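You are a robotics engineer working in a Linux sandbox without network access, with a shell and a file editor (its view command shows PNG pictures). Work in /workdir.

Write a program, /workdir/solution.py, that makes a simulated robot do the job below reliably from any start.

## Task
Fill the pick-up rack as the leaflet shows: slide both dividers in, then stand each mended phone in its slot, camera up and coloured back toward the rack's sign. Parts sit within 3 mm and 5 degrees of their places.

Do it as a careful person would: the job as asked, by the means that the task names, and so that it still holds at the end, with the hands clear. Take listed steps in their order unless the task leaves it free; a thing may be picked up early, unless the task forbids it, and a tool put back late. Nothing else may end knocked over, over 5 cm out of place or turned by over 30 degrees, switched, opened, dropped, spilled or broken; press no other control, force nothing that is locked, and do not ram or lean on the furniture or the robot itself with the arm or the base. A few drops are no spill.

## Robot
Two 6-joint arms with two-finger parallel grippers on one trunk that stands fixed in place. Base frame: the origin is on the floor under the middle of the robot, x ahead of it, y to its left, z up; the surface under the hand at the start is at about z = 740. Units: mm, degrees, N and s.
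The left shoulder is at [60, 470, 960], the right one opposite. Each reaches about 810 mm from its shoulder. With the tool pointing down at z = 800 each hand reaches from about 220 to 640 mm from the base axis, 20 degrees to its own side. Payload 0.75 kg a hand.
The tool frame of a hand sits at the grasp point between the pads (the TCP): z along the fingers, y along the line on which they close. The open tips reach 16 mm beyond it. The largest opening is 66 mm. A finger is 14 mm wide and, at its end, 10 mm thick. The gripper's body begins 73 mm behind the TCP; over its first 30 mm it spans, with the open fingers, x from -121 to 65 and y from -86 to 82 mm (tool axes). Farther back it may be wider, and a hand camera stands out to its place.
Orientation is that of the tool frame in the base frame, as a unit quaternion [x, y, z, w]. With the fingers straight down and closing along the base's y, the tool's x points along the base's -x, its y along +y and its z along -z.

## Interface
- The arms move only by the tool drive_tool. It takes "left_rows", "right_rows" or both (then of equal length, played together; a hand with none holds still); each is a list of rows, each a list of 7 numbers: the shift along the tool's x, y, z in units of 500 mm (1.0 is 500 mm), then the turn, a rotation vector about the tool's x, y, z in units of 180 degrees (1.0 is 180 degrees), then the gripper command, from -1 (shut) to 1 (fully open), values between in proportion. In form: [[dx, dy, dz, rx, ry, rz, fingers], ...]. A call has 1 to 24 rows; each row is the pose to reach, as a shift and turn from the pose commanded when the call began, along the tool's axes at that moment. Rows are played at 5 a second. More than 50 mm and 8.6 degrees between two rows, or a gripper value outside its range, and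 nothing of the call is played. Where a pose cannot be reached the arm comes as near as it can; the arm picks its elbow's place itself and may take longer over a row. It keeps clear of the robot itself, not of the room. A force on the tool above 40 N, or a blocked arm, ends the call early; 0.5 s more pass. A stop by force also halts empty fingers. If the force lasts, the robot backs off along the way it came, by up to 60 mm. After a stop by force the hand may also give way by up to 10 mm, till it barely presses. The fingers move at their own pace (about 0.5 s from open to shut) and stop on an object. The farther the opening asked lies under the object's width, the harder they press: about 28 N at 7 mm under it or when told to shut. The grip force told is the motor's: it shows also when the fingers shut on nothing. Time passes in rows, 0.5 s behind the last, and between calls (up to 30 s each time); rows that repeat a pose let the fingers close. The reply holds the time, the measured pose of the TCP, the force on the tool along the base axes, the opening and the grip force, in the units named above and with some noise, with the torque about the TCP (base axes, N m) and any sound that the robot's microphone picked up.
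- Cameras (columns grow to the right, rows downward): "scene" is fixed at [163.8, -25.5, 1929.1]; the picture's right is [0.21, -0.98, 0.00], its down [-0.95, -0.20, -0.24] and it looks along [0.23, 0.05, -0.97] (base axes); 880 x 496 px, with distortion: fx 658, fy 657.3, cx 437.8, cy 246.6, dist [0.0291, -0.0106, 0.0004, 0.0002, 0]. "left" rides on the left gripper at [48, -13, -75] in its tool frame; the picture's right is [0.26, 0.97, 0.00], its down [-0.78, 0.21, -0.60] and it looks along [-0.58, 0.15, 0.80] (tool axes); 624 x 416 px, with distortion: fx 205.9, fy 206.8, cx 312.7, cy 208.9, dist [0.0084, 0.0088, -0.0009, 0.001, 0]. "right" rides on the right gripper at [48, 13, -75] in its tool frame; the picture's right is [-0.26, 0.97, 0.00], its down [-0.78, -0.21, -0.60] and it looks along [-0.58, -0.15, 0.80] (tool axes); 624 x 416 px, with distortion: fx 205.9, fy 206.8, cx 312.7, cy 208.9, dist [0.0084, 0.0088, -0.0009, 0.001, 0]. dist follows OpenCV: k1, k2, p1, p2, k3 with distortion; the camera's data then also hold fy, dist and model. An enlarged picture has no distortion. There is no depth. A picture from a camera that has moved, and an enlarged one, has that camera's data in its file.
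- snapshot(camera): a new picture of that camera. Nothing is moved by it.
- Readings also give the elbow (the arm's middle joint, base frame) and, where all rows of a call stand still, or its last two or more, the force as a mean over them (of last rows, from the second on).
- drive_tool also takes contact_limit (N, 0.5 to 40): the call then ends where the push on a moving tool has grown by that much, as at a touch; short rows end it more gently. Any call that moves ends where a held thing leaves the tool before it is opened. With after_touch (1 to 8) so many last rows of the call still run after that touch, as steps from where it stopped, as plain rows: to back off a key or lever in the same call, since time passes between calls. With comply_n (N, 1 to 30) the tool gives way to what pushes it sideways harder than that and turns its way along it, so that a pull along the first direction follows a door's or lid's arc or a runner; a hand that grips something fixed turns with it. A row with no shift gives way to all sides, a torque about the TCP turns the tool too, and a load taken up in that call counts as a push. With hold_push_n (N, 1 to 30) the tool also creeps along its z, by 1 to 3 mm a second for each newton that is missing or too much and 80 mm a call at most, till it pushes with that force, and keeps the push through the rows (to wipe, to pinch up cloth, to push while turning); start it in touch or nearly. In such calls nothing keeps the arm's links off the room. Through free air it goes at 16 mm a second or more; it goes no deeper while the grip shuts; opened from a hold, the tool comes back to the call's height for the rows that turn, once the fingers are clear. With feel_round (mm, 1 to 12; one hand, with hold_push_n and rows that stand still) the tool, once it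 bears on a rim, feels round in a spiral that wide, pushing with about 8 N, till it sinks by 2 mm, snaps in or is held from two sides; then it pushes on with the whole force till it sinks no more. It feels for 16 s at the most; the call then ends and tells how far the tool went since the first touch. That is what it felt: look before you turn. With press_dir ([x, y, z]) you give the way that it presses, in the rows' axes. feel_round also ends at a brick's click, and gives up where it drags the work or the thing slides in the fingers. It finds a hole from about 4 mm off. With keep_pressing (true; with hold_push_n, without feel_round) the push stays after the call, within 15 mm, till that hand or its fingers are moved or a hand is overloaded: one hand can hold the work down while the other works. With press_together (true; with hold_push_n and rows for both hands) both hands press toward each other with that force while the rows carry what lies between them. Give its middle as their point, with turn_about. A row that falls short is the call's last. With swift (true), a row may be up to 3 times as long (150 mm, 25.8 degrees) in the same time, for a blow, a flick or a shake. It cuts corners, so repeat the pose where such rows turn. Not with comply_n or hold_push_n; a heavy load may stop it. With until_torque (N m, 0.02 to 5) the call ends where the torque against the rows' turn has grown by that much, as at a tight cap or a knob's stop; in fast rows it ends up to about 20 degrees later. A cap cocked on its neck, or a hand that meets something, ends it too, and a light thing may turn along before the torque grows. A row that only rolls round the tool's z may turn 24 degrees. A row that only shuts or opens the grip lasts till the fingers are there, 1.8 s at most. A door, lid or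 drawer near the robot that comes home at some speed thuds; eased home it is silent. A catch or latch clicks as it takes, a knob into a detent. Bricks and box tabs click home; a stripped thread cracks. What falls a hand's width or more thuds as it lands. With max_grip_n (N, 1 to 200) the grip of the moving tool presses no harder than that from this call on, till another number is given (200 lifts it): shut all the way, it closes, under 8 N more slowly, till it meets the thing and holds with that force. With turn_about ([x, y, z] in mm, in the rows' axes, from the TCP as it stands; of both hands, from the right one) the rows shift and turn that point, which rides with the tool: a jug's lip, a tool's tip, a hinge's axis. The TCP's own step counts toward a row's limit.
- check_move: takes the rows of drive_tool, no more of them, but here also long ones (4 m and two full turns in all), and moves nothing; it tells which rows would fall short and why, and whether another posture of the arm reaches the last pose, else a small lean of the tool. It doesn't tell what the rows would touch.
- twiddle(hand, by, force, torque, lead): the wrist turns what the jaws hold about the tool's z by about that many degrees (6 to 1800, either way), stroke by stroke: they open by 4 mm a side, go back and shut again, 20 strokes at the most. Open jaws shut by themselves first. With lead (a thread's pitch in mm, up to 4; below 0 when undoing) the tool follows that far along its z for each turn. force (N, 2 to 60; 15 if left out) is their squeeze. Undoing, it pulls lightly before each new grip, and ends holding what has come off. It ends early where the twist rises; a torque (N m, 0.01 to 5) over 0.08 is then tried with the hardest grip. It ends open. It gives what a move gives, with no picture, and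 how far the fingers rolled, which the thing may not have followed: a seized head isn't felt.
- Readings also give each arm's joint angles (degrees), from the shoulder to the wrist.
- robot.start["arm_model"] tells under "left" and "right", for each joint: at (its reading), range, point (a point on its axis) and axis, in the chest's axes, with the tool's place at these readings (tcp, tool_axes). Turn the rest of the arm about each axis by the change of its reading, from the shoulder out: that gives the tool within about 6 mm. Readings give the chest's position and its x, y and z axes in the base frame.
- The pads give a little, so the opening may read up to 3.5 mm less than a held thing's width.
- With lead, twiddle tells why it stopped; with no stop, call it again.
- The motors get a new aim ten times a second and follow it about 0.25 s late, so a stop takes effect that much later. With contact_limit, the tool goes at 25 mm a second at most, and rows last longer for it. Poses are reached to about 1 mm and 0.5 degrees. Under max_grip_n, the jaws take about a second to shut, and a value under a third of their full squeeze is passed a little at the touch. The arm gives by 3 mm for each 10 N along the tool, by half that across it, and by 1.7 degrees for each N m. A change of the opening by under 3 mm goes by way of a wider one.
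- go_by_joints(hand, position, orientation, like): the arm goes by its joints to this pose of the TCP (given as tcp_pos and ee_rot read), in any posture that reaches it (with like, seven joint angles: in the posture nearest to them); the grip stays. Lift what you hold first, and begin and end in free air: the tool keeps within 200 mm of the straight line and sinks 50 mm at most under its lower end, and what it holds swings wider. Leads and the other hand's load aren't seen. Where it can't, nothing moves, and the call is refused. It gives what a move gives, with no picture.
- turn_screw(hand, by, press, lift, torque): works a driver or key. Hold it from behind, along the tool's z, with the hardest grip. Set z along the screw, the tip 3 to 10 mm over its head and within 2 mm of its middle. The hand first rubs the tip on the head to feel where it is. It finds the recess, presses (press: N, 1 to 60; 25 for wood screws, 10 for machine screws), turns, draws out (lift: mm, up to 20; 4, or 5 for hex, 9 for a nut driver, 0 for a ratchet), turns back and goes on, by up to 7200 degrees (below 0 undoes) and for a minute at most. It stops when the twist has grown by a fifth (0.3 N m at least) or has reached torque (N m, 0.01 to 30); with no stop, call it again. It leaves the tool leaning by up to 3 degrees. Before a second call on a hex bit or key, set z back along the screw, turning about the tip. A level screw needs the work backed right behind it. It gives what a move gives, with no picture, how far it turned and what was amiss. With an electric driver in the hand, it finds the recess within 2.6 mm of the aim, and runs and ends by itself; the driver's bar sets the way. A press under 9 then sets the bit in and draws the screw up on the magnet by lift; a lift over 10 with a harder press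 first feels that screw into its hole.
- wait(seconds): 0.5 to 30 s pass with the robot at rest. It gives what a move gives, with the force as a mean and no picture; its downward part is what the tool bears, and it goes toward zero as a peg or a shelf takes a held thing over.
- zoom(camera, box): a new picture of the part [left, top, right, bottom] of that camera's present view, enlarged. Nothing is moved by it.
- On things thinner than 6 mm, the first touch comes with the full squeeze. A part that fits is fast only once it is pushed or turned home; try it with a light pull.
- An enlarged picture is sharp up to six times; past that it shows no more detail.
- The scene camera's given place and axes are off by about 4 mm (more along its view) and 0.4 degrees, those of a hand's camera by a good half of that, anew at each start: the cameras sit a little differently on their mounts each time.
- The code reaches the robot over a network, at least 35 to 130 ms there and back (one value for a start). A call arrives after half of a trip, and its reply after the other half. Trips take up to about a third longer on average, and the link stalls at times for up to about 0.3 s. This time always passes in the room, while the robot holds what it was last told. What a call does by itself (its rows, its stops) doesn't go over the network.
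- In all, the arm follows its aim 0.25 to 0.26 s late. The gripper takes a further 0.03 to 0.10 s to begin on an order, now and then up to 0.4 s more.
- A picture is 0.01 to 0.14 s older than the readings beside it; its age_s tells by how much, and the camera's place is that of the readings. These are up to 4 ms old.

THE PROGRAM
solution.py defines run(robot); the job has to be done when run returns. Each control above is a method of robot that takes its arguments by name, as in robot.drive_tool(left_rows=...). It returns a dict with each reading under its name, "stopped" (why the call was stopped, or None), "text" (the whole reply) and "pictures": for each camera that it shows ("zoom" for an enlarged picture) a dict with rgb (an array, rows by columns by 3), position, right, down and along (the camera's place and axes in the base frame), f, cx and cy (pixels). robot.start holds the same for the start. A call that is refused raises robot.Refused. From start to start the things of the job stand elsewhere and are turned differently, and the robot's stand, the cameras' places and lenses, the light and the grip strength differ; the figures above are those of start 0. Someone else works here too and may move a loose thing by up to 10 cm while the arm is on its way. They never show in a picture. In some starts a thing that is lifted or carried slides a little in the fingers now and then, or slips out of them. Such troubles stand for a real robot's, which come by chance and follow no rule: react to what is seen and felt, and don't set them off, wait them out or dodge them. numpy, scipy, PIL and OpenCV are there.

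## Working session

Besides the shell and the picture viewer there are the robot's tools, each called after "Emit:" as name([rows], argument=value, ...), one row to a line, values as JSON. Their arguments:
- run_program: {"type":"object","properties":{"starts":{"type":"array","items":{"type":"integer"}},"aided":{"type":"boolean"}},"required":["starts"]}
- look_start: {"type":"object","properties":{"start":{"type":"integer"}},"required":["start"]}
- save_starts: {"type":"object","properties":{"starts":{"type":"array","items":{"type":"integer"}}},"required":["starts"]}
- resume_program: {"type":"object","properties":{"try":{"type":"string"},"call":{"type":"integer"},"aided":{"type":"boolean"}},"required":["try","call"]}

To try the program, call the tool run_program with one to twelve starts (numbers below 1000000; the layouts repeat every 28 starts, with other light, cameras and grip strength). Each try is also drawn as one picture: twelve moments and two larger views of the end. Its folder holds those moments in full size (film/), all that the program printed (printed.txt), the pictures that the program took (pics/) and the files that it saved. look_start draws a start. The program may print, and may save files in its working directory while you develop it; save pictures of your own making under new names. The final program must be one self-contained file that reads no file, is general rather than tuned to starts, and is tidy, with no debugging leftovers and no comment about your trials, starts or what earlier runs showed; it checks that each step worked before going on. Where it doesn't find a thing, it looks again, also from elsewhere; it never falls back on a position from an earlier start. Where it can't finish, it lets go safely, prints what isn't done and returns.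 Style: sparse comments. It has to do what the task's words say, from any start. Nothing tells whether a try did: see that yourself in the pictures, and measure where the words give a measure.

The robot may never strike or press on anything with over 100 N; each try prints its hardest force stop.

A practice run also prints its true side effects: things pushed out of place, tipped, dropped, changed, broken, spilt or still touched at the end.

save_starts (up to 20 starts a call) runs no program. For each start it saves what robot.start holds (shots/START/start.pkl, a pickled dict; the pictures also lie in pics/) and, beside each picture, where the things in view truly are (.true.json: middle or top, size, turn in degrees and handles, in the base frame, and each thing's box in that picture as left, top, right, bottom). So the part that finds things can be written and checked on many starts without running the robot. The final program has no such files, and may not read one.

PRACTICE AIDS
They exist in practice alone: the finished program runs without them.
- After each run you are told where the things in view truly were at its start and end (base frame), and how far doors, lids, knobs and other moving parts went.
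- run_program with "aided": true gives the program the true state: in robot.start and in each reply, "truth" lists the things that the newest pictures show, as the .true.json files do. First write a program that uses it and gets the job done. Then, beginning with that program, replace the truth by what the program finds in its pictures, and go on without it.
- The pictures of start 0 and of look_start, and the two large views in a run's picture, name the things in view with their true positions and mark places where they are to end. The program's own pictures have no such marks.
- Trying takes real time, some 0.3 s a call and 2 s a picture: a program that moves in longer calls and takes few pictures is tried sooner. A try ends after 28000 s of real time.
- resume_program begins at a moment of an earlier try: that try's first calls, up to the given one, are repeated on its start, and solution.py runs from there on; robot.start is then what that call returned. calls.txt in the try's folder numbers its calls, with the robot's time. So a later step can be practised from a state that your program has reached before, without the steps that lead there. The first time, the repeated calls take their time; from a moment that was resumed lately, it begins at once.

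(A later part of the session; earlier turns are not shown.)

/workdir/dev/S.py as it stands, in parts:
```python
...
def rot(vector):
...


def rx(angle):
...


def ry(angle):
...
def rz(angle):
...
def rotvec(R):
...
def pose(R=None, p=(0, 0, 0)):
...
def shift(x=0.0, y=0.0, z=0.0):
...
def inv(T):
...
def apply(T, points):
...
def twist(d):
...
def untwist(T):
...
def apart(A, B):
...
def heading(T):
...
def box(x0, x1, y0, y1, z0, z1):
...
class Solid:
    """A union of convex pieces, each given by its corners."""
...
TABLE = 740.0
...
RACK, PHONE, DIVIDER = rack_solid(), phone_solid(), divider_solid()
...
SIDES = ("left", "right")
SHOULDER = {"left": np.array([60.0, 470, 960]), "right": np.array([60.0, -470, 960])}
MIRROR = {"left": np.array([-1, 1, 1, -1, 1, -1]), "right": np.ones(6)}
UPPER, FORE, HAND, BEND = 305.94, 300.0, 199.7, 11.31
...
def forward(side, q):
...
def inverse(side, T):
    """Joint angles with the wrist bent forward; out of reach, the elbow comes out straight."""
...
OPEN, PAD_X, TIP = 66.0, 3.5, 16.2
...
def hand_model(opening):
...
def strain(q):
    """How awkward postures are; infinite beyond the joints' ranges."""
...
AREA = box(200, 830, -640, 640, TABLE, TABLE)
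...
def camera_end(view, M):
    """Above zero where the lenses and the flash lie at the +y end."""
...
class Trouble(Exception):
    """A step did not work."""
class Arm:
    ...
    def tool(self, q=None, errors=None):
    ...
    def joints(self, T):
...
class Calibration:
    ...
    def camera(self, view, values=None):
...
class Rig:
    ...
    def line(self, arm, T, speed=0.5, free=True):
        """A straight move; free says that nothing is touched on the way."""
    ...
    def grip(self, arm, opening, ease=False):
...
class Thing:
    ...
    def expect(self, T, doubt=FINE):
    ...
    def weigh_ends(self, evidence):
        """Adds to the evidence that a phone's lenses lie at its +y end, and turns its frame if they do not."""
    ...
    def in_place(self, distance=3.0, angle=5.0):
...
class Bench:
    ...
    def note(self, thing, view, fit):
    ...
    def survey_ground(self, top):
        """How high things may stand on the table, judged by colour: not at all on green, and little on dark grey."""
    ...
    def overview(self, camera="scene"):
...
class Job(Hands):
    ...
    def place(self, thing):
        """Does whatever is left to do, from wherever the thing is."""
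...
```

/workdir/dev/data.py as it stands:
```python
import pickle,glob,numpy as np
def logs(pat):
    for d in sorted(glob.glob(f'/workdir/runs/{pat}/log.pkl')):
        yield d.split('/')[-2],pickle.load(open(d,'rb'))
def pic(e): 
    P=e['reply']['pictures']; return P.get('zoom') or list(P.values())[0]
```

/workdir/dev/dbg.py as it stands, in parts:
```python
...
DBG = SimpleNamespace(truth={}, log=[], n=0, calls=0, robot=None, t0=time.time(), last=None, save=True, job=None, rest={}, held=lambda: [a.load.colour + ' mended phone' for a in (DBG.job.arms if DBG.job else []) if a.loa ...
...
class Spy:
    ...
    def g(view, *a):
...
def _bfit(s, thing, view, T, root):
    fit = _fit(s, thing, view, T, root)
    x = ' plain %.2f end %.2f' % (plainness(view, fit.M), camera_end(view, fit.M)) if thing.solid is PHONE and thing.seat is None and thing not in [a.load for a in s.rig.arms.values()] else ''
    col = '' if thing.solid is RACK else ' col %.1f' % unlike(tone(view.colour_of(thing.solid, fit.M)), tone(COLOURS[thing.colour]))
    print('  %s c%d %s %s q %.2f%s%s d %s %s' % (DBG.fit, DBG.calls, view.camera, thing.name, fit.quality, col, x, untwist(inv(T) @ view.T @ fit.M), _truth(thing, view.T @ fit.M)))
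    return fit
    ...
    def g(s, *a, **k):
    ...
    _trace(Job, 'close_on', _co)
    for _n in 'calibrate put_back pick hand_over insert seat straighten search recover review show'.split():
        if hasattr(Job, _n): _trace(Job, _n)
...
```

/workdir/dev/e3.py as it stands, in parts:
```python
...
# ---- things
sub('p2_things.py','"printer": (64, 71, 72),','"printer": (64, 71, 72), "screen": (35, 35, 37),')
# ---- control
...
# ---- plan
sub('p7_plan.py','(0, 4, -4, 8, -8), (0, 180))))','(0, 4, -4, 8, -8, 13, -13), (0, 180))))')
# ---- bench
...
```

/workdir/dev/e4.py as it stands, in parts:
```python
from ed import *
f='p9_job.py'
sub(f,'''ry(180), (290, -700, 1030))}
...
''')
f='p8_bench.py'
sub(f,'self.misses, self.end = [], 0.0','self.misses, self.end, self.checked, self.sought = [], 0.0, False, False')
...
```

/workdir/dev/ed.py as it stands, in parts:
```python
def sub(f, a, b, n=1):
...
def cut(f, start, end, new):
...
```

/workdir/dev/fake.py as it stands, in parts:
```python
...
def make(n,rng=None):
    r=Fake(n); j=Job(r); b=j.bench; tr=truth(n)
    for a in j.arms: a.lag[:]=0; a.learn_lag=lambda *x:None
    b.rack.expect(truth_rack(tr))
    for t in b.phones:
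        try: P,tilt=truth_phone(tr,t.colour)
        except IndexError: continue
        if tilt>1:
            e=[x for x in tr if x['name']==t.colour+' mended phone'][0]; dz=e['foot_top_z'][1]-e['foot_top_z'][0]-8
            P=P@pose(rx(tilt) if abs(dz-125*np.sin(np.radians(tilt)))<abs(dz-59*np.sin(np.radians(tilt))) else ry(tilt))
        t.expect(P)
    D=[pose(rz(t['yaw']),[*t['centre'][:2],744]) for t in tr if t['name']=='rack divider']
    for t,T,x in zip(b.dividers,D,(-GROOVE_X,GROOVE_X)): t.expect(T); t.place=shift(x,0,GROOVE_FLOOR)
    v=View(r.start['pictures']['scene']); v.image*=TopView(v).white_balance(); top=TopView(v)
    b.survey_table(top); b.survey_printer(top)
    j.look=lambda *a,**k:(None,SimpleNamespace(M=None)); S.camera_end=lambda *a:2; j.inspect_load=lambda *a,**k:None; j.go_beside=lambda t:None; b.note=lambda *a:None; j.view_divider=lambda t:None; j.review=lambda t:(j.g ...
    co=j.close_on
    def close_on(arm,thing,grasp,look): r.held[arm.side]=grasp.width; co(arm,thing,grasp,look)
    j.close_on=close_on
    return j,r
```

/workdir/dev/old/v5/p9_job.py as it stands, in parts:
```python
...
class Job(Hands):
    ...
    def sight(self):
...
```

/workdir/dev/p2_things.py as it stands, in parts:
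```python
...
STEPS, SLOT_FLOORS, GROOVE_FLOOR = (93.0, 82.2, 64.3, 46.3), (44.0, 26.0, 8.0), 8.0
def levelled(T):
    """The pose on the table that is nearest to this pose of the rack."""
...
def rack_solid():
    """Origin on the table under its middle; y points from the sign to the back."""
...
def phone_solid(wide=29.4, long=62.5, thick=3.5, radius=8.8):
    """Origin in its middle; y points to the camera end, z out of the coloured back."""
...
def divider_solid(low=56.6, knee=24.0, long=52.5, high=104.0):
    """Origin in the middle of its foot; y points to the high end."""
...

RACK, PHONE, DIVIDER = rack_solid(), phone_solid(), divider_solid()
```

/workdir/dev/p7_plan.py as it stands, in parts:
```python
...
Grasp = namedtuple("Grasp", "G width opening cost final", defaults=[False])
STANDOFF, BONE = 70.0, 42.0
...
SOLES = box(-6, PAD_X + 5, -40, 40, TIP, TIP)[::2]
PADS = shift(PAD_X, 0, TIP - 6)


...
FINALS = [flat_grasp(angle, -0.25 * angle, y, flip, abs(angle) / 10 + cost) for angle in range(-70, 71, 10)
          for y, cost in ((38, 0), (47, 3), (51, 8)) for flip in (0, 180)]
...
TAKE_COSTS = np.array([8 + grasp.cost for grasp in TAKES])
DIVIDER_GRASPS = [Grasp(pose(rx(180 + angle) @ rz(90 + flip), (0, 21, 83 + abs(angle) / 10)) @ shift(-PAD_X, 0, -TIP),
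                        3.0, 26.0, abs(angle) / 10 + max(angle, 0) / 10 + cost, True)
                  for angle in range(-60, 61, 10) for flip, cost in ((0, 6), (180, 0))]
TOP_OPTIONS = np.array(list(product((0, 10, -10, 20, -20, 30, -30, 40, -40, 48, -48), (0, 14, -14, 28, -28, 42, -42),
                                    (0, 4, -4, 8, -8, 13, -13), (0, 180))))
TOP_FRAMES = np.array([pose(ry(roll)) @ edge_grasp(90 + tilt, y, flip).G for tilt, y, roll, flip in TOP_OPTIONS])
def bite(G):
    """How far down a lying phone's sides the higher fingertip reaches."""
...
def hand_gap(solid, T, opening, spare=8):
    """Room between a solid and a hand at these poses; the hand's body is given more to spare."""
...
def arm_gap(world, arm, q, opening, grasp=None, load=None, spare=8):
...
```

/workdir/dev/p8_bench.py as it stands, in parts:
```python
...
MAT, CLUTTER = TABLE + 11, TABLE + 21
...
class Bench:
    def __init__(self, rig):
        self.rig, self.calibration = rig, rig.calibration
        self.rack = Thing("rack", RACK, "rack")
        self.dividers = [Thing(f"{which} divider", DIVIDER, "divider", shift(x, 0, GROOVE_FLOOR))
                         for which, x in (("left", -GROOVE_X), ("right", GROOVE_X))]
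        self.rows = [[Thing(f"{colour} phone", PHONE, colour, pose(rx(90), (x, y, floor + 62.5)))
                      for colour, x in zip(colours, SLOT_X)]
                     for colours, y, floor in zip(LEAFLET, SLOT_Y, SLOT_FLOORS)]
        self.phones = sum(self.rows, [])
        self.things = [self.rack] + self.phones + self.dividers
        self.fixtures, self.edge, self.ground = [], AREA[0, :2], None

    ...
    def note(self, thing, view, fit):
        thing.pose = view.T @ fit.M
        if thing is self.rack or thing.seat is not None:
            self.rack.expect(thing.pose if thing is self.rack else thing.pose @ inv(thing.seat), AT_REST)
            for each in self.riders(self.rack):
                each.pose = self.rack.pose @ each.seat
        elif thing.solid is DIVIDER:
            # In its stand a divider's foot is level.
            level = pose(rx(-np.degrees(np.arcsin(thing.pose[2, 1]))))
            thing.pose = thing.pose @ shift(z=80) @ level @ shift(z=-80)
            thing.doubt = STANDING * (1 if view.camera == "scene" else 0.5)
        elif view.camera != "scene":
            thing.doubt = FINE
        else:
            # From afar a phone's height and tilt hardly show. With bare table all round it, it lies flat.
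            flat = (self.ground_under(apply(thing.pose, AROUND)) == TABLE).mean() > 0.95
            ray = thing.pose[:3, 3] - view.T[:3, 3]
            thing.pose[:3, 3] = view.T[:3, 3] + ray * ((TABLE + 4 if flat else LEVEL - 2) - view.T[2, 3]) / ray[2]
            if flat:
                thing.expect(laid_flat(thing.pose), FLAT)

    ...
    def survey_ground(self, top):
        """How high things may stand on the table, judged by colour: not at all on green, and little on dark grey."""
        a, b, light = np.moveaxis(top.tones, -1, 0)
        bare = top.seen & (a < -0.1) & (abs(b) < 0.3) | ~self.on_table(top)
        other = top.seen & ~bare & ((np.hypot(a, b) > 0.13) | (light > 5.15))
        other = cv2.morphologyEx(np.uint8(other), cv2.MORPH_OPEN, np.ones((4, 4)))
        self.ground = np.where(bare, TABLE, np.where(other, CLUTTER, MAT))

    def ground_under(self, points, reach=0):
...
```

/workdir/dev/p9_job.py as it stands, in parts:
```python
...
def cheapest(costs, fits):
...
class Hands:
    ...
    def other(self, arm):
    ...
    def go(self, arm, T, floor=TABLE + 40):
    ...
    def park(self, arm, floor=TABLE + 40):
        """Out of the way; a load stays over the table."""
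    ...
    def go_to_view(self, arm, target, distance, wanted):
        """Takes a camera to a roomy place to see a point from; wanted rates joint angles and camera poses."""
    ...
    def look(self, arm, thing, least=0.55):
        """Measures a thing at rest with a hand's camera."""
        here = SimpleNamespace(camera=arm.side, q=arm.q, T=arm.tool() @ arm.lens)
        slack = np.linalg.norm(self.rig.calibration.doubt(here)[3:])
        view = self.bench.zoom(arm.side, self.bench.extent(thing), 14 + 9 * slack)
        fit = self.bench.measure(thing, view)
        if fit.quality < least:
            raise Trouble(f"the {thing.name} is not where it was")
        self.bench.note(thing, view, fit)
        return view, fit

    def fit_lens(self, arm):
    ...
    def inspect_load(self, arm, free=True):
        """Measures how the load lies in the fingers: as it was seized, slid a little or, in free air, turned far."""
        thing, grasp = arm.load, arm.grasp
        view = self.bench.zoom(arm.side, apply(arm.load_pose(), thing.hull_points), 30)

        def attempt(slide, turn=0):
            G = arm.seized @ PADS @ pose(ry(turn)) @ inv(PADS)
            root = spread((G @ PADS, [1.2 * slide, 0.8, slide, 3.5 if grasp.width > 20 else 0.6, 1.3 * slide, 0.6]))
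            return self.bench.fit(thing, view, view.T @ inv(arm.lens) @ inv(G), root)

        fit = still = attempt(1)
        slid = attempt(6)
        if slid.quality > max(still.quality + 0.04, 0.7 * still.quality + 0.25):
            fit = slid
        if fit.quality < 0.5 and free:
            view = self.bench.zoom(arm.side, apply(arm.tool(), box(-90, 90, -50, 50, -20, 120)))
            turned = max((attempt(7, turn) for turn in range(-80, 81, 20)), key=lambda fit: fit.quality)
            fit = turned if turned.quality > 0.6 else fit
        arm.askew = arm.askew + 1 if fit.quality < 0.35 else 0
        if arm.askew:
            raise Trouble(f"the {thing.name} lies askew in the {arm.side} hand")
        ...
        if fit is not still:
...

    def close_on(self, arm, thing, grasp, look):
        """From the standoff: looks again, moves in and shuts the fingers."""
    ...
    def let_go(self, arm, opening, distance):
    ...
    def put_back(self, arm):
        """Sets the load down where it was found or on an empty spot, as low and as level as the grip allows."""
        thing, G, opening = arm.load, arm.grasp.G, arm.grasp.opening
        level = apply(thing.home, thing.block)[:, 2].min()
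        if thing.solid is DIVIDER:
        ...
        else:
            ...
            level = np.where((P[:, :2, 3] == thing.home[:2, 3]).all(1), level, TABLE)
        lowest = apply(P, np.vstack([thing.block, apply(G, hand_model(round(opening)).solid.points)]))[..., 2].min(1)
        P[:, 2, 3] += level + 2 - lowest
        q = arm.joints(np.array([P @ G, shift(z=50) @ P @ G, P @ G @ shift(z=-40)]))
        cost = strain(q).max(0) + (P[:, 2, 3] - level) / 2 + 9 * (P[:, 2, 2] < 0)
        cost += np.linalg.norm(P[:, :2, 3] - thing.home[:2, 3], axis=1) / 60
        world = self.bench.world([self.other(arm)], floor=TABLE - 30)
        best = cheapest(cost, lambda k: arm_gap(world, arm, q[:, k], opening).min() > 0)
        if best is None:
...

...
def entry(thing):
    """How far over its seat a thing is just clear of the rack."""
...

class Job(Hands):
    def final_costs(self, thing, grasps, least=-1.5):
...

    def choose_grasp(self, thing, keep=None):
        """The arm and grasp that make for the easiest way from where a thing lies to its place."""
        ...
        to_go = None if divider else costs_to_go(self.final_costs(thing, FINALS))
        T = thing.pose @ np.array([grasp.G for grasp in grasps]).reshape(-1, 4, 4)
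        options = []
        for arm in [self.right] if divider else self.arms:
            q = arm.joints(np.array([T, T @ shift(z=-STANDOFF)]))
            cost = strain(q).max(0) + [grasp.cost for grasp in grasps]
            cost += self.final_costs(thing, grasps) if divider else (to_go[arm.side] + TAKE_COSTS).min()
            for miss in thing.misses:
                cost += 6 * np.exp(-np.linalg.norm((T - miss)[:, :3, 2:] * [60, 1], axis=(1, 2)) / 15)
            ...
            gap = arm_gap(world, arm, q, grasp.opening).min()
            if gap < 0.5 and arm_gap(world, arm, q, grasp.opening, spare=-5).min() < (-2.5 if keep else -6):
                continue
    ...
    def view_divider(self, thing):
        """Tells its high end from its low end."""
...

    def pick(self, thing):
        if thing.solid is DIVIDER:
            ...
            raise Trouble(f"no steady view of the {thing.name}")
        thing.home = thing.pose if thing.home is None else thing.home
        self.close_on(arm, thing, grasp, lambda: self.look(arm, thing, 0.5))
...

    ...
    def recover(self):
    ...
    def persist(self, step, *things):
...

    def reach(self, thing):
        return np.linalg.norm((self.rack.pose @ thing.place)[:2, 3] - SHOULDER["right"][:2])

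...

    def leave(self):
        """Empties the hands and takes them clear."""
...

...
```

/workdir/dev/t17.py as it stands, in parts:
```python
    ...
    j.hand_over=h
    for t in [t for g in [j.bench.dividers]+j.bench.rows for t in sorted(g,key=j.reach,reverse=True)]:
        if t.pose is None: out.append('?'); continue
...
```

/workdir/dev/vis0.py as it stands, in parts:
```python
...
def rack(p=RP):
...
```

```bash
cd /workdir/dev; cat ed.py; cat > e5.py <<'E'
from ed import *
# ground map: keeps what the arms hide
sub('p8_bench.py','''        self.ground = np.where(bare, TABLE, np.where(other, CLUTTER, MAT))''','''        self.ground = np.where(bare, TABLE, np.where(other, CLUTTER, np.where(top.seen, MAT, self.ground)))''')
sub('p8_bench.py','''self.fixtures, self.edge, self.ground = [], AREA[0, :2], None''','''self.fixtures, self.edge, self.ground = [], AREA[0, :2], MAT''')
# grasp options
sub('p7_plan.py','''TOP_OPTIONS = np.array(list(product((0, 10, -10, 20, -20, 30, -30, 40, -40, 48, -48), (0, 14, -14, 28, -28, 42, -42),
                                    (0, 4, -4, 8, -8, 13, -13), (0, 180))))''','''TOP_OPTIONS = np.array(list(product(*(np.unique(np.outer([1, -1], values)) for values in (
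    (0, 10, 20, 30, 40, 47, 53), (0, 14, 28, 42, 49), (0, 4, 8, 13))), (0, 180))))''')
sub('p7_plan.py','''PADS = shift(PAD_X, 0, TIP - 6)
''','''HEELS = np.array([(x, side * y, TIP) for x in (PAD_X - 5, PAD_X + 5) for side in (-1, 1) for y in (38, 43)])
PADS = shift(PAD_X, 0, TIP - 6)
''')
cut('p9_job.py','''        level = apply(thing.home, thing.block)[:, 2].min()''','''        lowest = apply(P''','''        if thing.solid is DIVIDER:
            P, cost = thing.home @ np.array([pose(rx(lean)) for lean in range(-40, 41, 4)]), 0
            level = apply(thing.home, thing.block)[:, 2].min()
        else:
            tilts = self.rng.normal(size=(5000, 3)) * [1, 1, 0] * self.rng.choice([1, 12, 35], (5000, 1))
            P = np.array([pose(rz(self.rng.uniform(0, 360)) @ rot(tilt) @ ry(self.rng.choice([0, 180])))
                          for tilt in tilts])
            P[:, :2, 3], level = self.rng.uniform(self.bench.edge + 90, [560, 450], (len(P), 2)), TABLE
            cost = 30 * (self.bench.ground_under(apply(P, thing.hull_points), 15) > TABLE).mean(1)
            cost += 14 * (P[:, 2, 2] < 0) + np.linalg.norm(abs(P[:, :2, 3]) - [430, 200], axis=1) / 50
''')
sub('p9_job.py','''        cost = strain(q).max(0) + (P[:, 2, 3] - level) / 2 + 9 * (P[:, 2, 2] < 0)
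        cost += np.linalg.norm(P[:, :2, 3] - thing.home[:2, 3], axis=1) / 60
        world = self.bench.world([self.other(arm)], floor=TABLE - 30)
        best = cheapest(cost, lambda k: arm_gap(world, arm, q[:, k], opening).min() > 0)''','''        world, load = self.bench.world([self.other(arm)], floor=TABLE - 30), thing if thing.solid is PHONE else None
        best = cheapest(cost + strain(q).max(0) + (P[:, 2, 3] - level) / 2,
                        lambda k: arm_gap(world, arm, q[:, k], opening, arm.grasp, load).min() > (12 if load else 0))''')
sub('p9_job.py','''        """Sets the load down where it was found or on an empty spot, as low and as level as the grip allows."""''','''        """Sets a divider down in its stand and a phone on bare table, as low and as level as the grip allows."""''')
E
python3 e5.py; sed -n '/def put_back/,/def in_the_air/p' p9_job.py
```

```text
def sub(f, a, b, n=1):
    s=open(f).read(); assert s.count(a)==n, (f,a[:70],s.count(a)); open(f,'w').write(s.replace(a,b))
def cut(f, start, end, new):
    s=open(f).read(); assert s.count(start)==1,(start,s.count(start)); i=s.index(start); j=s.index(end,i+1) if end else len(s); open(f,'w').write(s[:i]+new+s[j:])
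    def put_back(self, arm):
        """Sets a divider down in its stand and a phone on bare table, as low and as level as the grip allows."""
        thing, G, opening = arm.load, arm.grasp.G, arm.grasp.opening
        if thing.solid is DIVIDER:
            P, cost = thing.home @ np.array([pose(rx(lean)) for lean in range(-40, 41, 4)]), 0
            level = apply(thing.home, thing.block)[:, 2].min()
        else:
            tilts = self.rng.normal(size=(5000, 3)) * [1, 1, 0] * self.rng.choice([1, 12, 35], (5000, 1))
            P = np.array([pose(rz(self.rng.uniform(0, 360)) @ rot(tilt) @ ry(self.rng.choice([0, 180])))
                          for tilt in tilts])
            P[:, :2, 3], level = self.rng.uniform(self.bench.edge + 90, [560, 450], (len(P), 2)), TABLE
            cost = 30 * (self.bench.ground_under(apply(P, thing.hull_points), 15) > TABLE).mean(1)
            cost += 14 * (P[:, 2, 2] < 0) + np.linalg.norm(abs(P[:, :2, 3]) - [430, 200], axis=1) / 50
        lowest = apply(P, np.vstack([thing.block, apply(G, hand_model(round(opening)).solid.points)]))[..., 2].min(1)
        P[:, 2, 3] += level + 2 - lowest
        q = arm.joints(np.array([P @ G, shift(z=50) @ P @ G, P @ G @ shift(z=-40)]))
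        world, load = self.bench.world([self.other(arm)], floor=TABLE - 30), thing if thing.solid is PHONE else None
        best = cheapest(cost + strain(q).max(0) + (P[:, 2, 3] - level) / 2,
                        lambda k: arm_gap(world, arm, q[:, k], opening, arm.grasp, load).min() > (12 if load else 0))
        if best is None:
            raise Trouble(f"no way to lay the {thing.name} down")
        self.go(arm, shift(z=50) @ P[best] @ G)
        self.rig.line(arm, P[best] @ G, 0.2, free=False)
        thing.expect(None)
        self.let_go(arm, opening, 40)

    def in_the_air(self):
```

```bash
cd /workdir/dev; cat > e6.py <<'E'
from ed import *
f='p9_job.py'
cut(f,'''class Job(Hands):''','''    def choose_grasp''','''def seating(thing, grasps):
    """The tool's poses over a slot and on its way back, in the rack's frame."""
    seated = thing.place @ np.array([grasp.G for grasp in grasps])
    return np.array([shift(z=z) @ seated for z in (0, entry(thing), entry(thing) + 25)] + [seated @ shift(z=-35)])


def crowding(world, T, grasp, least=-1.5):
    gap = hand_gap(world, T, grasp.width + 8, 4).min()
    return max(7 - gap, 0) + 5 * max(2 - gap, 0) if gap > least else np.inf


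class Job(Hands):
    def final_costs(self, thing, grasps, least=-1.5):
        """What it costs the right hand to seat a thing with each of these grasps."""
        world, T = self.bench.world(but=[thing], floor=TABLE), self.rack.pose @ seating(thing, grasps)
        cost = strain(self.right.joints(T)).max(0)
        for k in np.flatnonzero(np.isfinite(cost)):
            cost[k] += crowding(world, T[:, k], grasps[k], least)
        return cost

    def rack_costs(self, poses):
        """How hard the awkward slots are to fill, for each of these poses of the empty rack."""
        pieces, total = list(RACK.corners), 0
        for thing in sum(self.steps(), []):
            grasps = DIVIDER_GRASPS if thing.solid is DIVIDER else FINALS
            T, world = seating(thing, grasps), Solid(pieces)
            cost = np.array([grasp.cost + crowding(world, T[:, k], grasp) for k, grasp in enumerate(grasps)])
            T, cost = T[:, cost < 40], cost[cost < 40]
            total += (cost + strain(self.right.joints(poses[:, None, None] @ T)).max(1)).min(1).clip(8, 120) - 8
            pieces.append(apply(thing.place, thing.block))
        return total

    def handier_pose(self):
        """A pose close by for the empty rack, if its slots are much easier to reach there."""
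        steps = [(x, y, turn) for x, y, turn in product(*[range(-36, 37, 12)] * 2, range(-18, 19, 6))
                 if np.hypot(x, y) < 37]
        steps = np.array(sorted(steps, key=np.linalg.norm))
        P = np.array([shift(x, y) @ self.rack.pose @ pose(rz(turn)) for x, y, turn in steps])
        world, points = self.bench.world(but=[self.rack], floor=TABLE - 30), apply(P, self.rack.hull_points)
        gap, inset = world.distance(points).min(1), (points[..., :2] - self.bench.edge).min((1, 2))
        cost = self.rack_costs(P) + np.linalg.norm(steps, axis=1) / 12
        cost[(gap < min(gap[0], 15)) | (inset < min(inset[0], 0))] = np.inf
        return P[cost.argmin()] if cost.min() < cost[0] - 12 else None

    def draw_rack_near(self, goal):
        """Slides the empty rack by the top of its back wall."""
        arm, wall = self.right, Thing("rack's back wall", WALL, "rack")
        ends = np.array([self.rack.pose, goal]) @ WALL_PLACE
        T = ends[:, None] @ np.array([grasp.G for grasp in WALL_GRASPS])
        q, world = arm.joints(np.vstack([T, T @ shift(z=-STANDOFF)])), self.bench.world(but=[self.rack])
        best = cheapest(strain(q).max(0) + abs(q[1] - q[0]).max(1) / 10 + [grasp.cost for grasp in WALL_GRASPS],
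                        lambda k: arm_gap(world, arm, q[:, k], OPEN).min() > 15)
        if best is None:
            return

        def look():
            self.look(arm, self.rack, 0.45)
            wall.expect(self.rack.pose @ WALL_PLACE)

        grasp = WALL_GRASPS[best]
        self.park(self.left)
        self.rig.grip(arm, grasp.opening)
        self.go(arm, T[0, best] @ shift(z=-STANDOFF))
        look()
        self.close_on(arm, wall, grasp, look)
        try:
            self.rig.line(arm, shift(z=1) @ pose(rz(heading(goal) - heading(self.rack.pose)), goal[:3, 3])
                          @ shift(*-self.rack.pose[:3, 3]) @ arm.tool(), 0.15, free=False)
        finally:
            self.rack.pose = levelled(arm.tool() @ inv(arm.grasp.G) @ inv(WALL_PLACE))
            self.let_go(arm, grasp.opening, 60)
        self.recover()

    def ground_costs(self, T, bites):
        """For picking poses: the hand's body must clear the ground, and a fingertip may land on a mat's block."""
        body, heels = apply(T, hand_model(OPEN).body), apply(T, HEELS)
        room = (body[..., 2] - self.bench.ground_under(body, 8)).min(1)
        blocked = (np.minimum(self.bench.ground_under(heels), MAT) - heels[..., 2]).max(1).clip(0)
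        return np.where(room > 0, (8 - room).clip(0) / 1.5, np.inf) + 2 * (5.5 - bites + blocked).clip(0, 4)

''')
sub(f,'''        T = thing.pose @ np.array([grasp.G for grasp in grasps]).reshape(-1, 4, 4)
        options = []
''','''        G = np.array([grasp.G for grasp in grasps]).reshape(-1, 4, 4)
        T, options = thing.pose @ G, []
        own = np.array([grasp.cost for grasp in grasps])
        own += self.final_costs(thing, grasps) if divider else self.ground_costs(T, bite(G))
''')
sub(f,'''            cost = strain(q).max(0) + [grasp.cost for grasp in grasps]
            cost += self.final_costs(thing, grasps) if divider else (to_go[arm.side] + TAKE_COSTS).min()
''','''            cost = strain(q).max(0) + own + (0 if divider else (to_go[arm.side] + TAKE_COSTS).min())
''')
sub(f,'''arm_gap(world, arm, q, grasp.opening, spare=-5).min() < (-2.5 if keep else -6):''','''arm_gap(world, arm, q, grasp.opening, spare=0).min() < (-3 if keep else -6):''')
cut(f,'''    def pick(self, thing):''','''        thing.home = thing.pose if''','''    def sight(self, arm, thing):
        view, fit = self.look(arm, thing)
        if thing.solid is PHONE:
            thing.weigh_ends(camera_end(view, fit.M))

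    def pick(self, thing):
        if thing.solid is DIVIDER:
            self.view_divider(thing)
        else:
            self.bench.survey_ground(self.bench.overview())
        keep = None
        for _ in range(4):
            arm, grasp = self.choose_grasp(thing, keep)
            T = thing.pose @ grasp.G @ shift(z=-STANDOFF)
            distance, angle = apart(arm.tool(), T)
            if keep and distance < 25 and angle < 15:
                break
            self.park(self.other(arm))
            self.rig.grip(arm, grasp.opening)
            if thing.misses and not keep and thing.solid is PHONE:
                self.go_to_view(arm, thing.pose[:3, 3], 190, lambda q, C: 8 * C[:, 2, 2])
            else:
                self.go(arm, T)
            thing.misses.append(thing.pose @ grasp.G)
            self.sight(arm, thing)
            thing.misses.pop()
            keep = arm, arm.joints(thing.pose @ grasp.G)
        else:
            raise Trouble(f"no steady view of the {thing.name}")
''')
sub(f,'''        fit = still = attempt(1)
        slid = attempt(6)
        if slid.quality > max(still.quality + 0.04, 0.7 * still.quality + 0.25):
            fit = slid
''','''        fit = still = attempt(1)
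        if still.points < 25 and not free:
            return
        slid = attempt(6)
        if slid.quality > max(still.quality + 0.04, 0.7 * still.quality + 0.25):
            fit = slid
''')
sub(f,'''            return self.bench.fit(thing, view, view.T @ inv(arm.lens) @ inv(G), root)
''','''            fit = self.bench.fit(thing, view, view.T @ inv(arm.lens) @ inv(G), root)
            between_pads = thing.solid.distance((inv(arm.lens @ fit.M) @ PADS)[:3, 3]) < 6
            return fit._replace(quality=fit.quality * between_pads)
''')
sub(f,'''        if fit.quality < least:
            raise Trouble(f"the {thing.name} is not where it was")
        self.bench.note(thing, view, fit)
        return view, fit
''','''        if fit.quality >= least:
            self.bench.note(thing, view, fit)
        elif not (thing is self.rack and arm.load and fit.points < 60):
            raise Trouble(f"the {thing.name} is not where it was")
        return view, fit
''')
sub(f,'''        """Measures a thing at rest with a hand's camera."""''','''        """Measures a thing at rest with a hand's camera. The load and the phones in it may hide the rack."""''')
cut(f,'''    def reach(self, thing):''','''    def leave(self):''','''    def steps(self):
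        """The leaflet's steps; within each, what stands farthest comes first."""
        def reach(thing):
            return np.linalg.norm((self.rack.pose @ thing.place)[:2, 3] - SHOULDER["right"][:2])

        return [sorted(step, key=reach, reverse=True) for step in [self.bench.dividers] + self.bench.rows]

    def work(self):
        self.persist(self.prepare)
        for arm in self.right, self.left:
            self.persist(self.calibrate_on_best, arm)
        self.persist(self.bench.survey)
        if self.rack.pose is None:
            self.persist(self.search, self.rack)
        goal = self.handier_pose()
        if goal is not None:
            try:
                self.draw_rack_near(goal)
            except Trouble as trouble:
                print(f"The rack stays where it is: {trouble}.")
                self.persist(self.recover)
        for step in 2 * self.steps():
            for thing in 3 * step:
                try:
                    if not thing.in_place(2.7, 4.5):
                        self.persist(self.place, thing)
                except Trouble as trouble:
                    print(f"Leaving it for later: {trouble}.")
                    self.leave()
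            if not all(divider.checked for divider in self.bench.dividers):
                raise Trouble("the dividers are not in")

''')
sub('p7_plan.py','''TOP_OPTIONS =''','''WALL_GRASPS = [Grasp(pose(ry(180 + angle) @ rz(flip), (x, 0, abs(angle) / 12 - 10)) @ shift(-PAD_X, 0, -TIP),
                     12.2, 30.0, abs(angle) / 10 + abs(x) / 20)
               for angle in range(-30, 31, 15) for x in (0, -70, 70) for flip in (0, 180)]
TOP_OPTIONS =''')
sub('p2_things.py','''RACK, PHONE, DIVIDER = rack_solid(), phone_solid(), divider_solid()''','''RACK, PHONE, DIVIDER = rack_solid(), phone_solid(), divider_solid()
WALL, WALL_PLACE = Solid([box(-122, 122, -6.1, 6.1, -11, 0)]), shift(0, 52.2, STEPS[0])''')
sub('dbg.py',"""q %.2f%s%s d %s %s' % (DBG.fit, DBG.calls, view.camera, thing.name, fit.quality, col""","""q %.2f n %d%s%s d %s %s' % (DBG.fit, DBG.calls, view.camera, thing.name, fit.quality, fit.points, col""")
sub('dbg.py',"calibrate put_back","draw_rack_near calibrate put_back")
sub('t17.py',"for t in [t for g in [j.bench.dividers]+j.bench.rows for t in sorted(g,key=j.reach,reverse=True)]:","""goal=j.handier_pose()
    if goal is not None:
        out.append('slide %s'%untwist(pose(rz(heading(goal)-heading(j.rack.pose)),goal[:3,3]-j.rack.pose[:3,3]))[[0,1,5]].round()); j.recover=lambda:[j.park(a) for a in j.arms]; j.draw_rack_near(goal)
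    for t in sum(j.steps(),[]):""")
sub('fake.py',"j.look=lambda","b.overview=lambda *a:None; b.survey_ground=lambda t:None; j.look=lambda")
E
python3 e6.py; sh mk.sh; (python3 t17.py 0 1 2 3 4 5 6 > a.txt 2>&1 & python3 t17.py 8 7 9 10 11 12 13 > b.txt 2>&1; wait); cat a.txt b.txt
```

```text
0 slide [-36.   0. -18.] 0 0 1 1 1 1 1 1 1 1 1 rows 2587 calls 603 cpu 43
1 0 0 1 1 1E 1 1 1 2 1 1 rows 1922 calls 317 cpu 37
2 0 0 2 1E 1 1 1 3 2 2 1 rows 2412 calls 378 cpu 45
3 0 0 1 1 1 1 1 1 1 1 2 rows 1983 calls 317 cpu 27
4 0 0 2 1E 1 1 1 2 2 1 1 rows 2455 calls 410 cpu 39
5 0 0 1 1 1 1 1 1 2 1 1 rows 2092 calls 340 cpu 36
6 0 0 1E 1E 2E 2 1 3 1 1 2 rows 2165 calls 383 cpu 37
8 slide [-24. -12. -18.] 0 0 1 1 1 1 1 1 2 1 2 rows 2447 calls 449 cpu 39
7 0 0 1 1 1 1 1 1 2 1 1 rows 2161 calls 338 cpu 39
9 0 0 2 3 1 1 1 2 2 1 1 rows 2498 calls 399 cpu 46
10 0 0 1 1 1 1 1 1 2 1 1 rows 2102 calls 331 cpu 42
11 0 0 1 3 1 3 1 2 2 2 1 rows 2675 calls 427 cpu 44
12 0 0 1 1 1 2 1 1 1 1 2 rows 2155 calls 339 cpu 26
13 0 0 1 1 1 1 1 2 2 1 1 rows 2310 calls 373 cpu 34
```

```bash
cd /workdir/dev; cat > t73.py <<'E'
from fake import *
import sys,collections,traceback
for n in 0,8:
    j,r=make(n); b=j.bench
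    for a in j.arms: j.park(a,860)
    R0=b.rack.pose; t0=time.time(); goal=j.handier_pose(); print('cpu',time.time()-t0, j.rack_costs(np.array([R0,goal])))
    j.recover=lambda:[j.park(a) for a in j.arms]; j.draw_rack_near(goal); print(untwist(inv(goal)@b.rack.pose))
    cnt=collections.Counter(); dt=r.drive_tool
    def d(**k):
        cnt['>'.join(f.name for f in traceback.extract_stack()[2:5])]+=1; return dt(**k)
    r.drive_tool=d
    for t in sum(j.steps(),[]):
        G=DIVIDER_GRASPS if t.solid is DIVIDER else FINALS
        c=j.final_costs(t,G)+[g.cost for g in G]; c0=r.calls
        j.place(t); print(t.name,round(c.min()),r.calls-c0,end='; ')
    print(cnt.most_common(5))
E
python3 t73.py
```

```text
cpu 1.697368860244751 [92.95  6.28]
[-3.26 -3.09  0.    0.    0.    0.07]
right divider 2 32; left divider 0 30; orange phone 2 57; blue phone 0 56; white phone 0 60; black phone 9 58; pink phone 1 57; green phone 0 62; purple phone 13 60; yellow phone 3 60; red phone 0 59; [('insert>seat>hover', 214), ('pick>close_on>close_on', 48), ('hand_over>close_on>close_on', 45), ('insert>hover>settle', 43), ('insert><genexpr>>lower', 41)]
cpu 1.6824703216552734 [39.54  3.24]
[-1.9   4.72  0.    0.    0.    0.09]
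right divider 7 24; left divider 0 23; orange phone 3 43; blue phone 1 38; white phone 0 37; black phone 9 35; pink phone 1 46; green phone 0 50; purple phone 10 57; yellow phone 1 36; red phone 0 48; [('insert>seat>hover', 59), ('hand_over>close_on>close_on', 55), ('pick>close_on>close_on', 54), ('insert><genexpr>>lower', 41), ('hand_over>go>drive', 32)]
```

```bash
cd /workdir/dev; cat > t74.py <<'E'
from dv import *
import pickle
for s in 1,2,3,4,7,8,10,12,13:
    L=[e for e in pickle.load(open(f'/workdir/runs/018_start{s}/log.pkl','rb')) if 'reply' in e]
    out=''
    for h in SIDES:
        k=h+'_rows'
        first=[e for e in L if k not in e['args']]
        try: st=pickle.load(open(f'/workdir/shots/{s}/start.pkl','rb'))
        except Exception: continue
        q0=np.delete(st[h+'_joint angles'],2)*MIRROR[h]; T=forward(h,q0); T0=T; R=[];A=[]
        for e in L:
            if k in e['args']:
                if e['reply']['stopped']: break
                T=T@twist(np.array(e['args'][k][-1][:6])*([500]*3+[180]*3))
                q=np.delete(e['reply'][h+'_joint angles'],2)*MIRROR[h]
                R.append(q-inverse(h,T)); A.append(forward(h,q)@inv(T))
        R=np.array(R)
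        out+=' %s n%d med %s'%(h[0],len(R),np.median(R,0))
    print(s,out)
E
python3 t74.py
```

```text
1  l n41 med [ 0.1  -0.22  0.09 -0.49  0.19  0.3 ] r n435 med [-0.21 -0.4   0.48  0.7  -0.19 -0.63]
2  l n57 med [ 0.05 -0.48  0.25 -0.45  0.02  0.26] r n442 med [-0.34 -0.37 -0.01  0.64  0.21 -0.51]
3  l n130 med [-0.   -0.25  0.   -0.56  0.11  0.42] r n324 med [-0.12 -0.28 -0.03  0.61  0.16 -0.3 ]
4  l n119 med [ 0.16 -0.41  0.1  -0.52  0.22  0.45] r n530 med [-0.13 -0.17 -1.42  0.33  1.47 -0.17]
7  l n117 med [ 0.12 -0.13 -0.   -0.05  0.08  0.15] r n413 med [-0.15 -0.39 -0.27  0.35  0.41 -0.25]
8  l n187 med [ 0.06 -0.49  0.19 -0.85  0.11  0.53] r n567 med [-0.01 -0.16 -0.68  0.09  0.89  0.11]
10  l n129 med [ 0.09 -0.17  0.16 -0.36  0.17  0.19] r n406 med [-0.08 -0.19 -0.43  0.37  0.43 -0.19]
12  l n116 med [ 0.15 -0.33 -0.22 -0.37  0.54  0.04] r n306 med [ 0.02 -0.35 -0.2  -0.18  0.05  0.18]
13  l n122 med [-0.01 -0.1  -0.06 -0.34  0.14  0.17] r n369 med [-0.21 -0.45 -0.61  0.28  0.84 -0.36]
```

```bash
cd /workdir/dev; cat > t75.py <<'E'
from dv import *
import pickle
for s in 4,8,13,3:
    L=[e for e in pickle.load(open(f'/workdir/runs/018_start{s}/log.pkl','rb')) if 'reply' in e]
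    for h in SIDES:
        k=h+'_rows'
        st=pickle.load(open(f'/workdir/shots/{s}/start.pkl','rb'))
        q0=np.delete(st[h+'_joint angles'],2)*MIRROR[h]; T=forward(h,q0); T0=T; C=[];Q=[]
        for e in L:
            if k in e['args']:
                if e['reply']['stopped']: break
                T=T@twist(np.array(e['args'][k][-1][:6])*([500]*3+[180]*3))
                C.append(T); Q.append(np.delete(e['reply'][h+'_joint angles'],2)*MIRROR[h])
        C=np.array(C);Q=np.array(Q)
        way=np.sign(np.diff(np.vstack([q0,Q]),axis=0))*(abs(np.diff(np.vstack([q0,Q]),axis=0))>0.5)
        from scipy.optimize import least_squares
        def res(x,sel):
            W=T0@twist(x[:6])@inv(T0); r=Q-inverse(h,W@C); ld=np.sin(np.radians(Q[:,1]+BEND))-0.6
            r=r+way*x[6:12]; r[:,1]-=x[12]+x[13]*ld; r[:,4]-=x[14]
            return (r*(way!=0))[sel].ravel()
        n=len(C); out=''
        for sel in slice(0,n//2),slice(n//2,n):
            f=least_squares(res,np.zeros(15),args=(sel,),loss='soft_l1',f_scale=0.2)
            g=least_squares(lambda x:res(np.r_[np.zeros(6),x],sel),np.zeros(9),loss='soft_l1',f_scale=0.2)
            out+=' | W %s cost %.0f vs %.0f'%(f.x[:6].round(1),f.cost*10,g.cost*10)
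        print(s,h,'start tilt',rotvec(T0[:3,:3]@ry(180).T).round(1),out)
E
python3 t75.py
```

```text
4 left start tilt [ 0.7  0.5 -0.1]  | W [ 0.3  0.6 -9.8  1.  -0.6  0. ] cost 58 vs 138 | W [ -0.5   1.  -16.5   1.   -0.8  -0.1] cost 86 vs 199
4 right start tilt [-0.4  0.6  0.2]  | W [ -0.4  -1.2 -12.2  -0.4  -0.9   0. ] cost 421 vs 816 | W [ -1.8  -0.2 -13.2  -0.4  -0.8   0.1] cost 177 vs 951
8 left start tilt [ 0.5  0.5 -0.2]  | W [  0.5   0.4 -10.7   1.   -0.8  -0. ] cost 78 vs 209 | W [ 0.7  0.8 -9.6  0.9 -0.8 -0. ] cost 93 vs 214
8 right start tilt [-0.3  0.3  0.1]  | W [ 1.  -1.1 -7.7 -0.5 -0.6 -0.1] cost 395 vs 542 | W [ 0.8  0.5 -9.5 -0.3 -0.7  0. ] cost 159 vs 531
13 left start tilt [0.6 0.3 0. ]  | W [ 0.6  0.2 -9.7  1.  -0.7 -0.1] cost 60 vs 114 | W [ 1.   0.3 -9.9  1.  -0.8  0.1] cost 66 vs 117
13 right start tilt [-0.5  0.6  0.1]  | W [ 0.3 -0.8 -8.7 -0.6 -0.8  0. ] cost 261 vs 345 | W [ -0.5  -1.2 -12.1  -0.7  -0.8   0.1] cost 136 vs 370
3 left start tilt [ 0.6  0.6 -0.1]  | W [ 0.8 -0.2 -8.6  0.9 -0.7  0. ] cost 49 vs 124 | W [ 0.9 -0.1 -9.   1.  -0.8  0.1] cost 62 vs 166
3 right start tilt [-0.5  0.4  0.1]  | W [ 0.8 -1.  -7.2 -0.9 -0.5  0.1] cost 139 vs 212 | W [ 1.7 -1.3 -7.8 -0.9 -0.6  0. ] cost 140 vs 204
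```

```bash
cd /workdir/dev; grep -h -m3 go_by ../runs/018_start0/calls.txt | cut -c1-400; sed -n 1,3p ../runs/018_start0/calls.txt | cut -c1-300; grep -c go_by ../runs/01[5-8]*/calls.txt | tr '\n' ' '
```

```text
110 139.9 s go_by_joints
859 1065.8 s go_by_joints
1051 1327.0 s go_by_joints
1 4.2 s drive_tool
2 6.5 s drive_tool
3 6.6 s zoom
../runs/015_start1/calls.txt:1 ../runs/015_start10/calls.txt:0 ../runs/015_start5/calls.txt:0 ../runs/016_start1/calls.txt:3 ../runs/016_start10/calls.txt:0 ../runs/016_start5/calls.txt:0 ../runs/016_start9/calls.txt:0 ../runs/017_start0/calls.txt:0 ../runs/017_start1/calls.txt:3 ../runs/017_start10/calls.txt:0 ../runs/017_start2/calls.txt:0 ../runs/017_start5/calls.txt:0 ../runs/017_start9/calls.txt:1 ../runs/018_start0/calls.txt:3 ../runs/018_start1/calls.txt:3 ../runs/018_start10/calls.txt:0 ../runs/018_start11/calls.txt:0 ../runs/018_start12/calls.txt:0 ../runs/018_start13/calls.txt:0 ../runs/018_start2/calls.txt:1 ../runs/018_start3/calls.txt:0 ../runs/018_start4/calls.txt:0 ../runs/018_start6/calls.txt:2 ../runs/018_start7/calls.txt:0 ../runs/018_start8/calls.txt:0 
```

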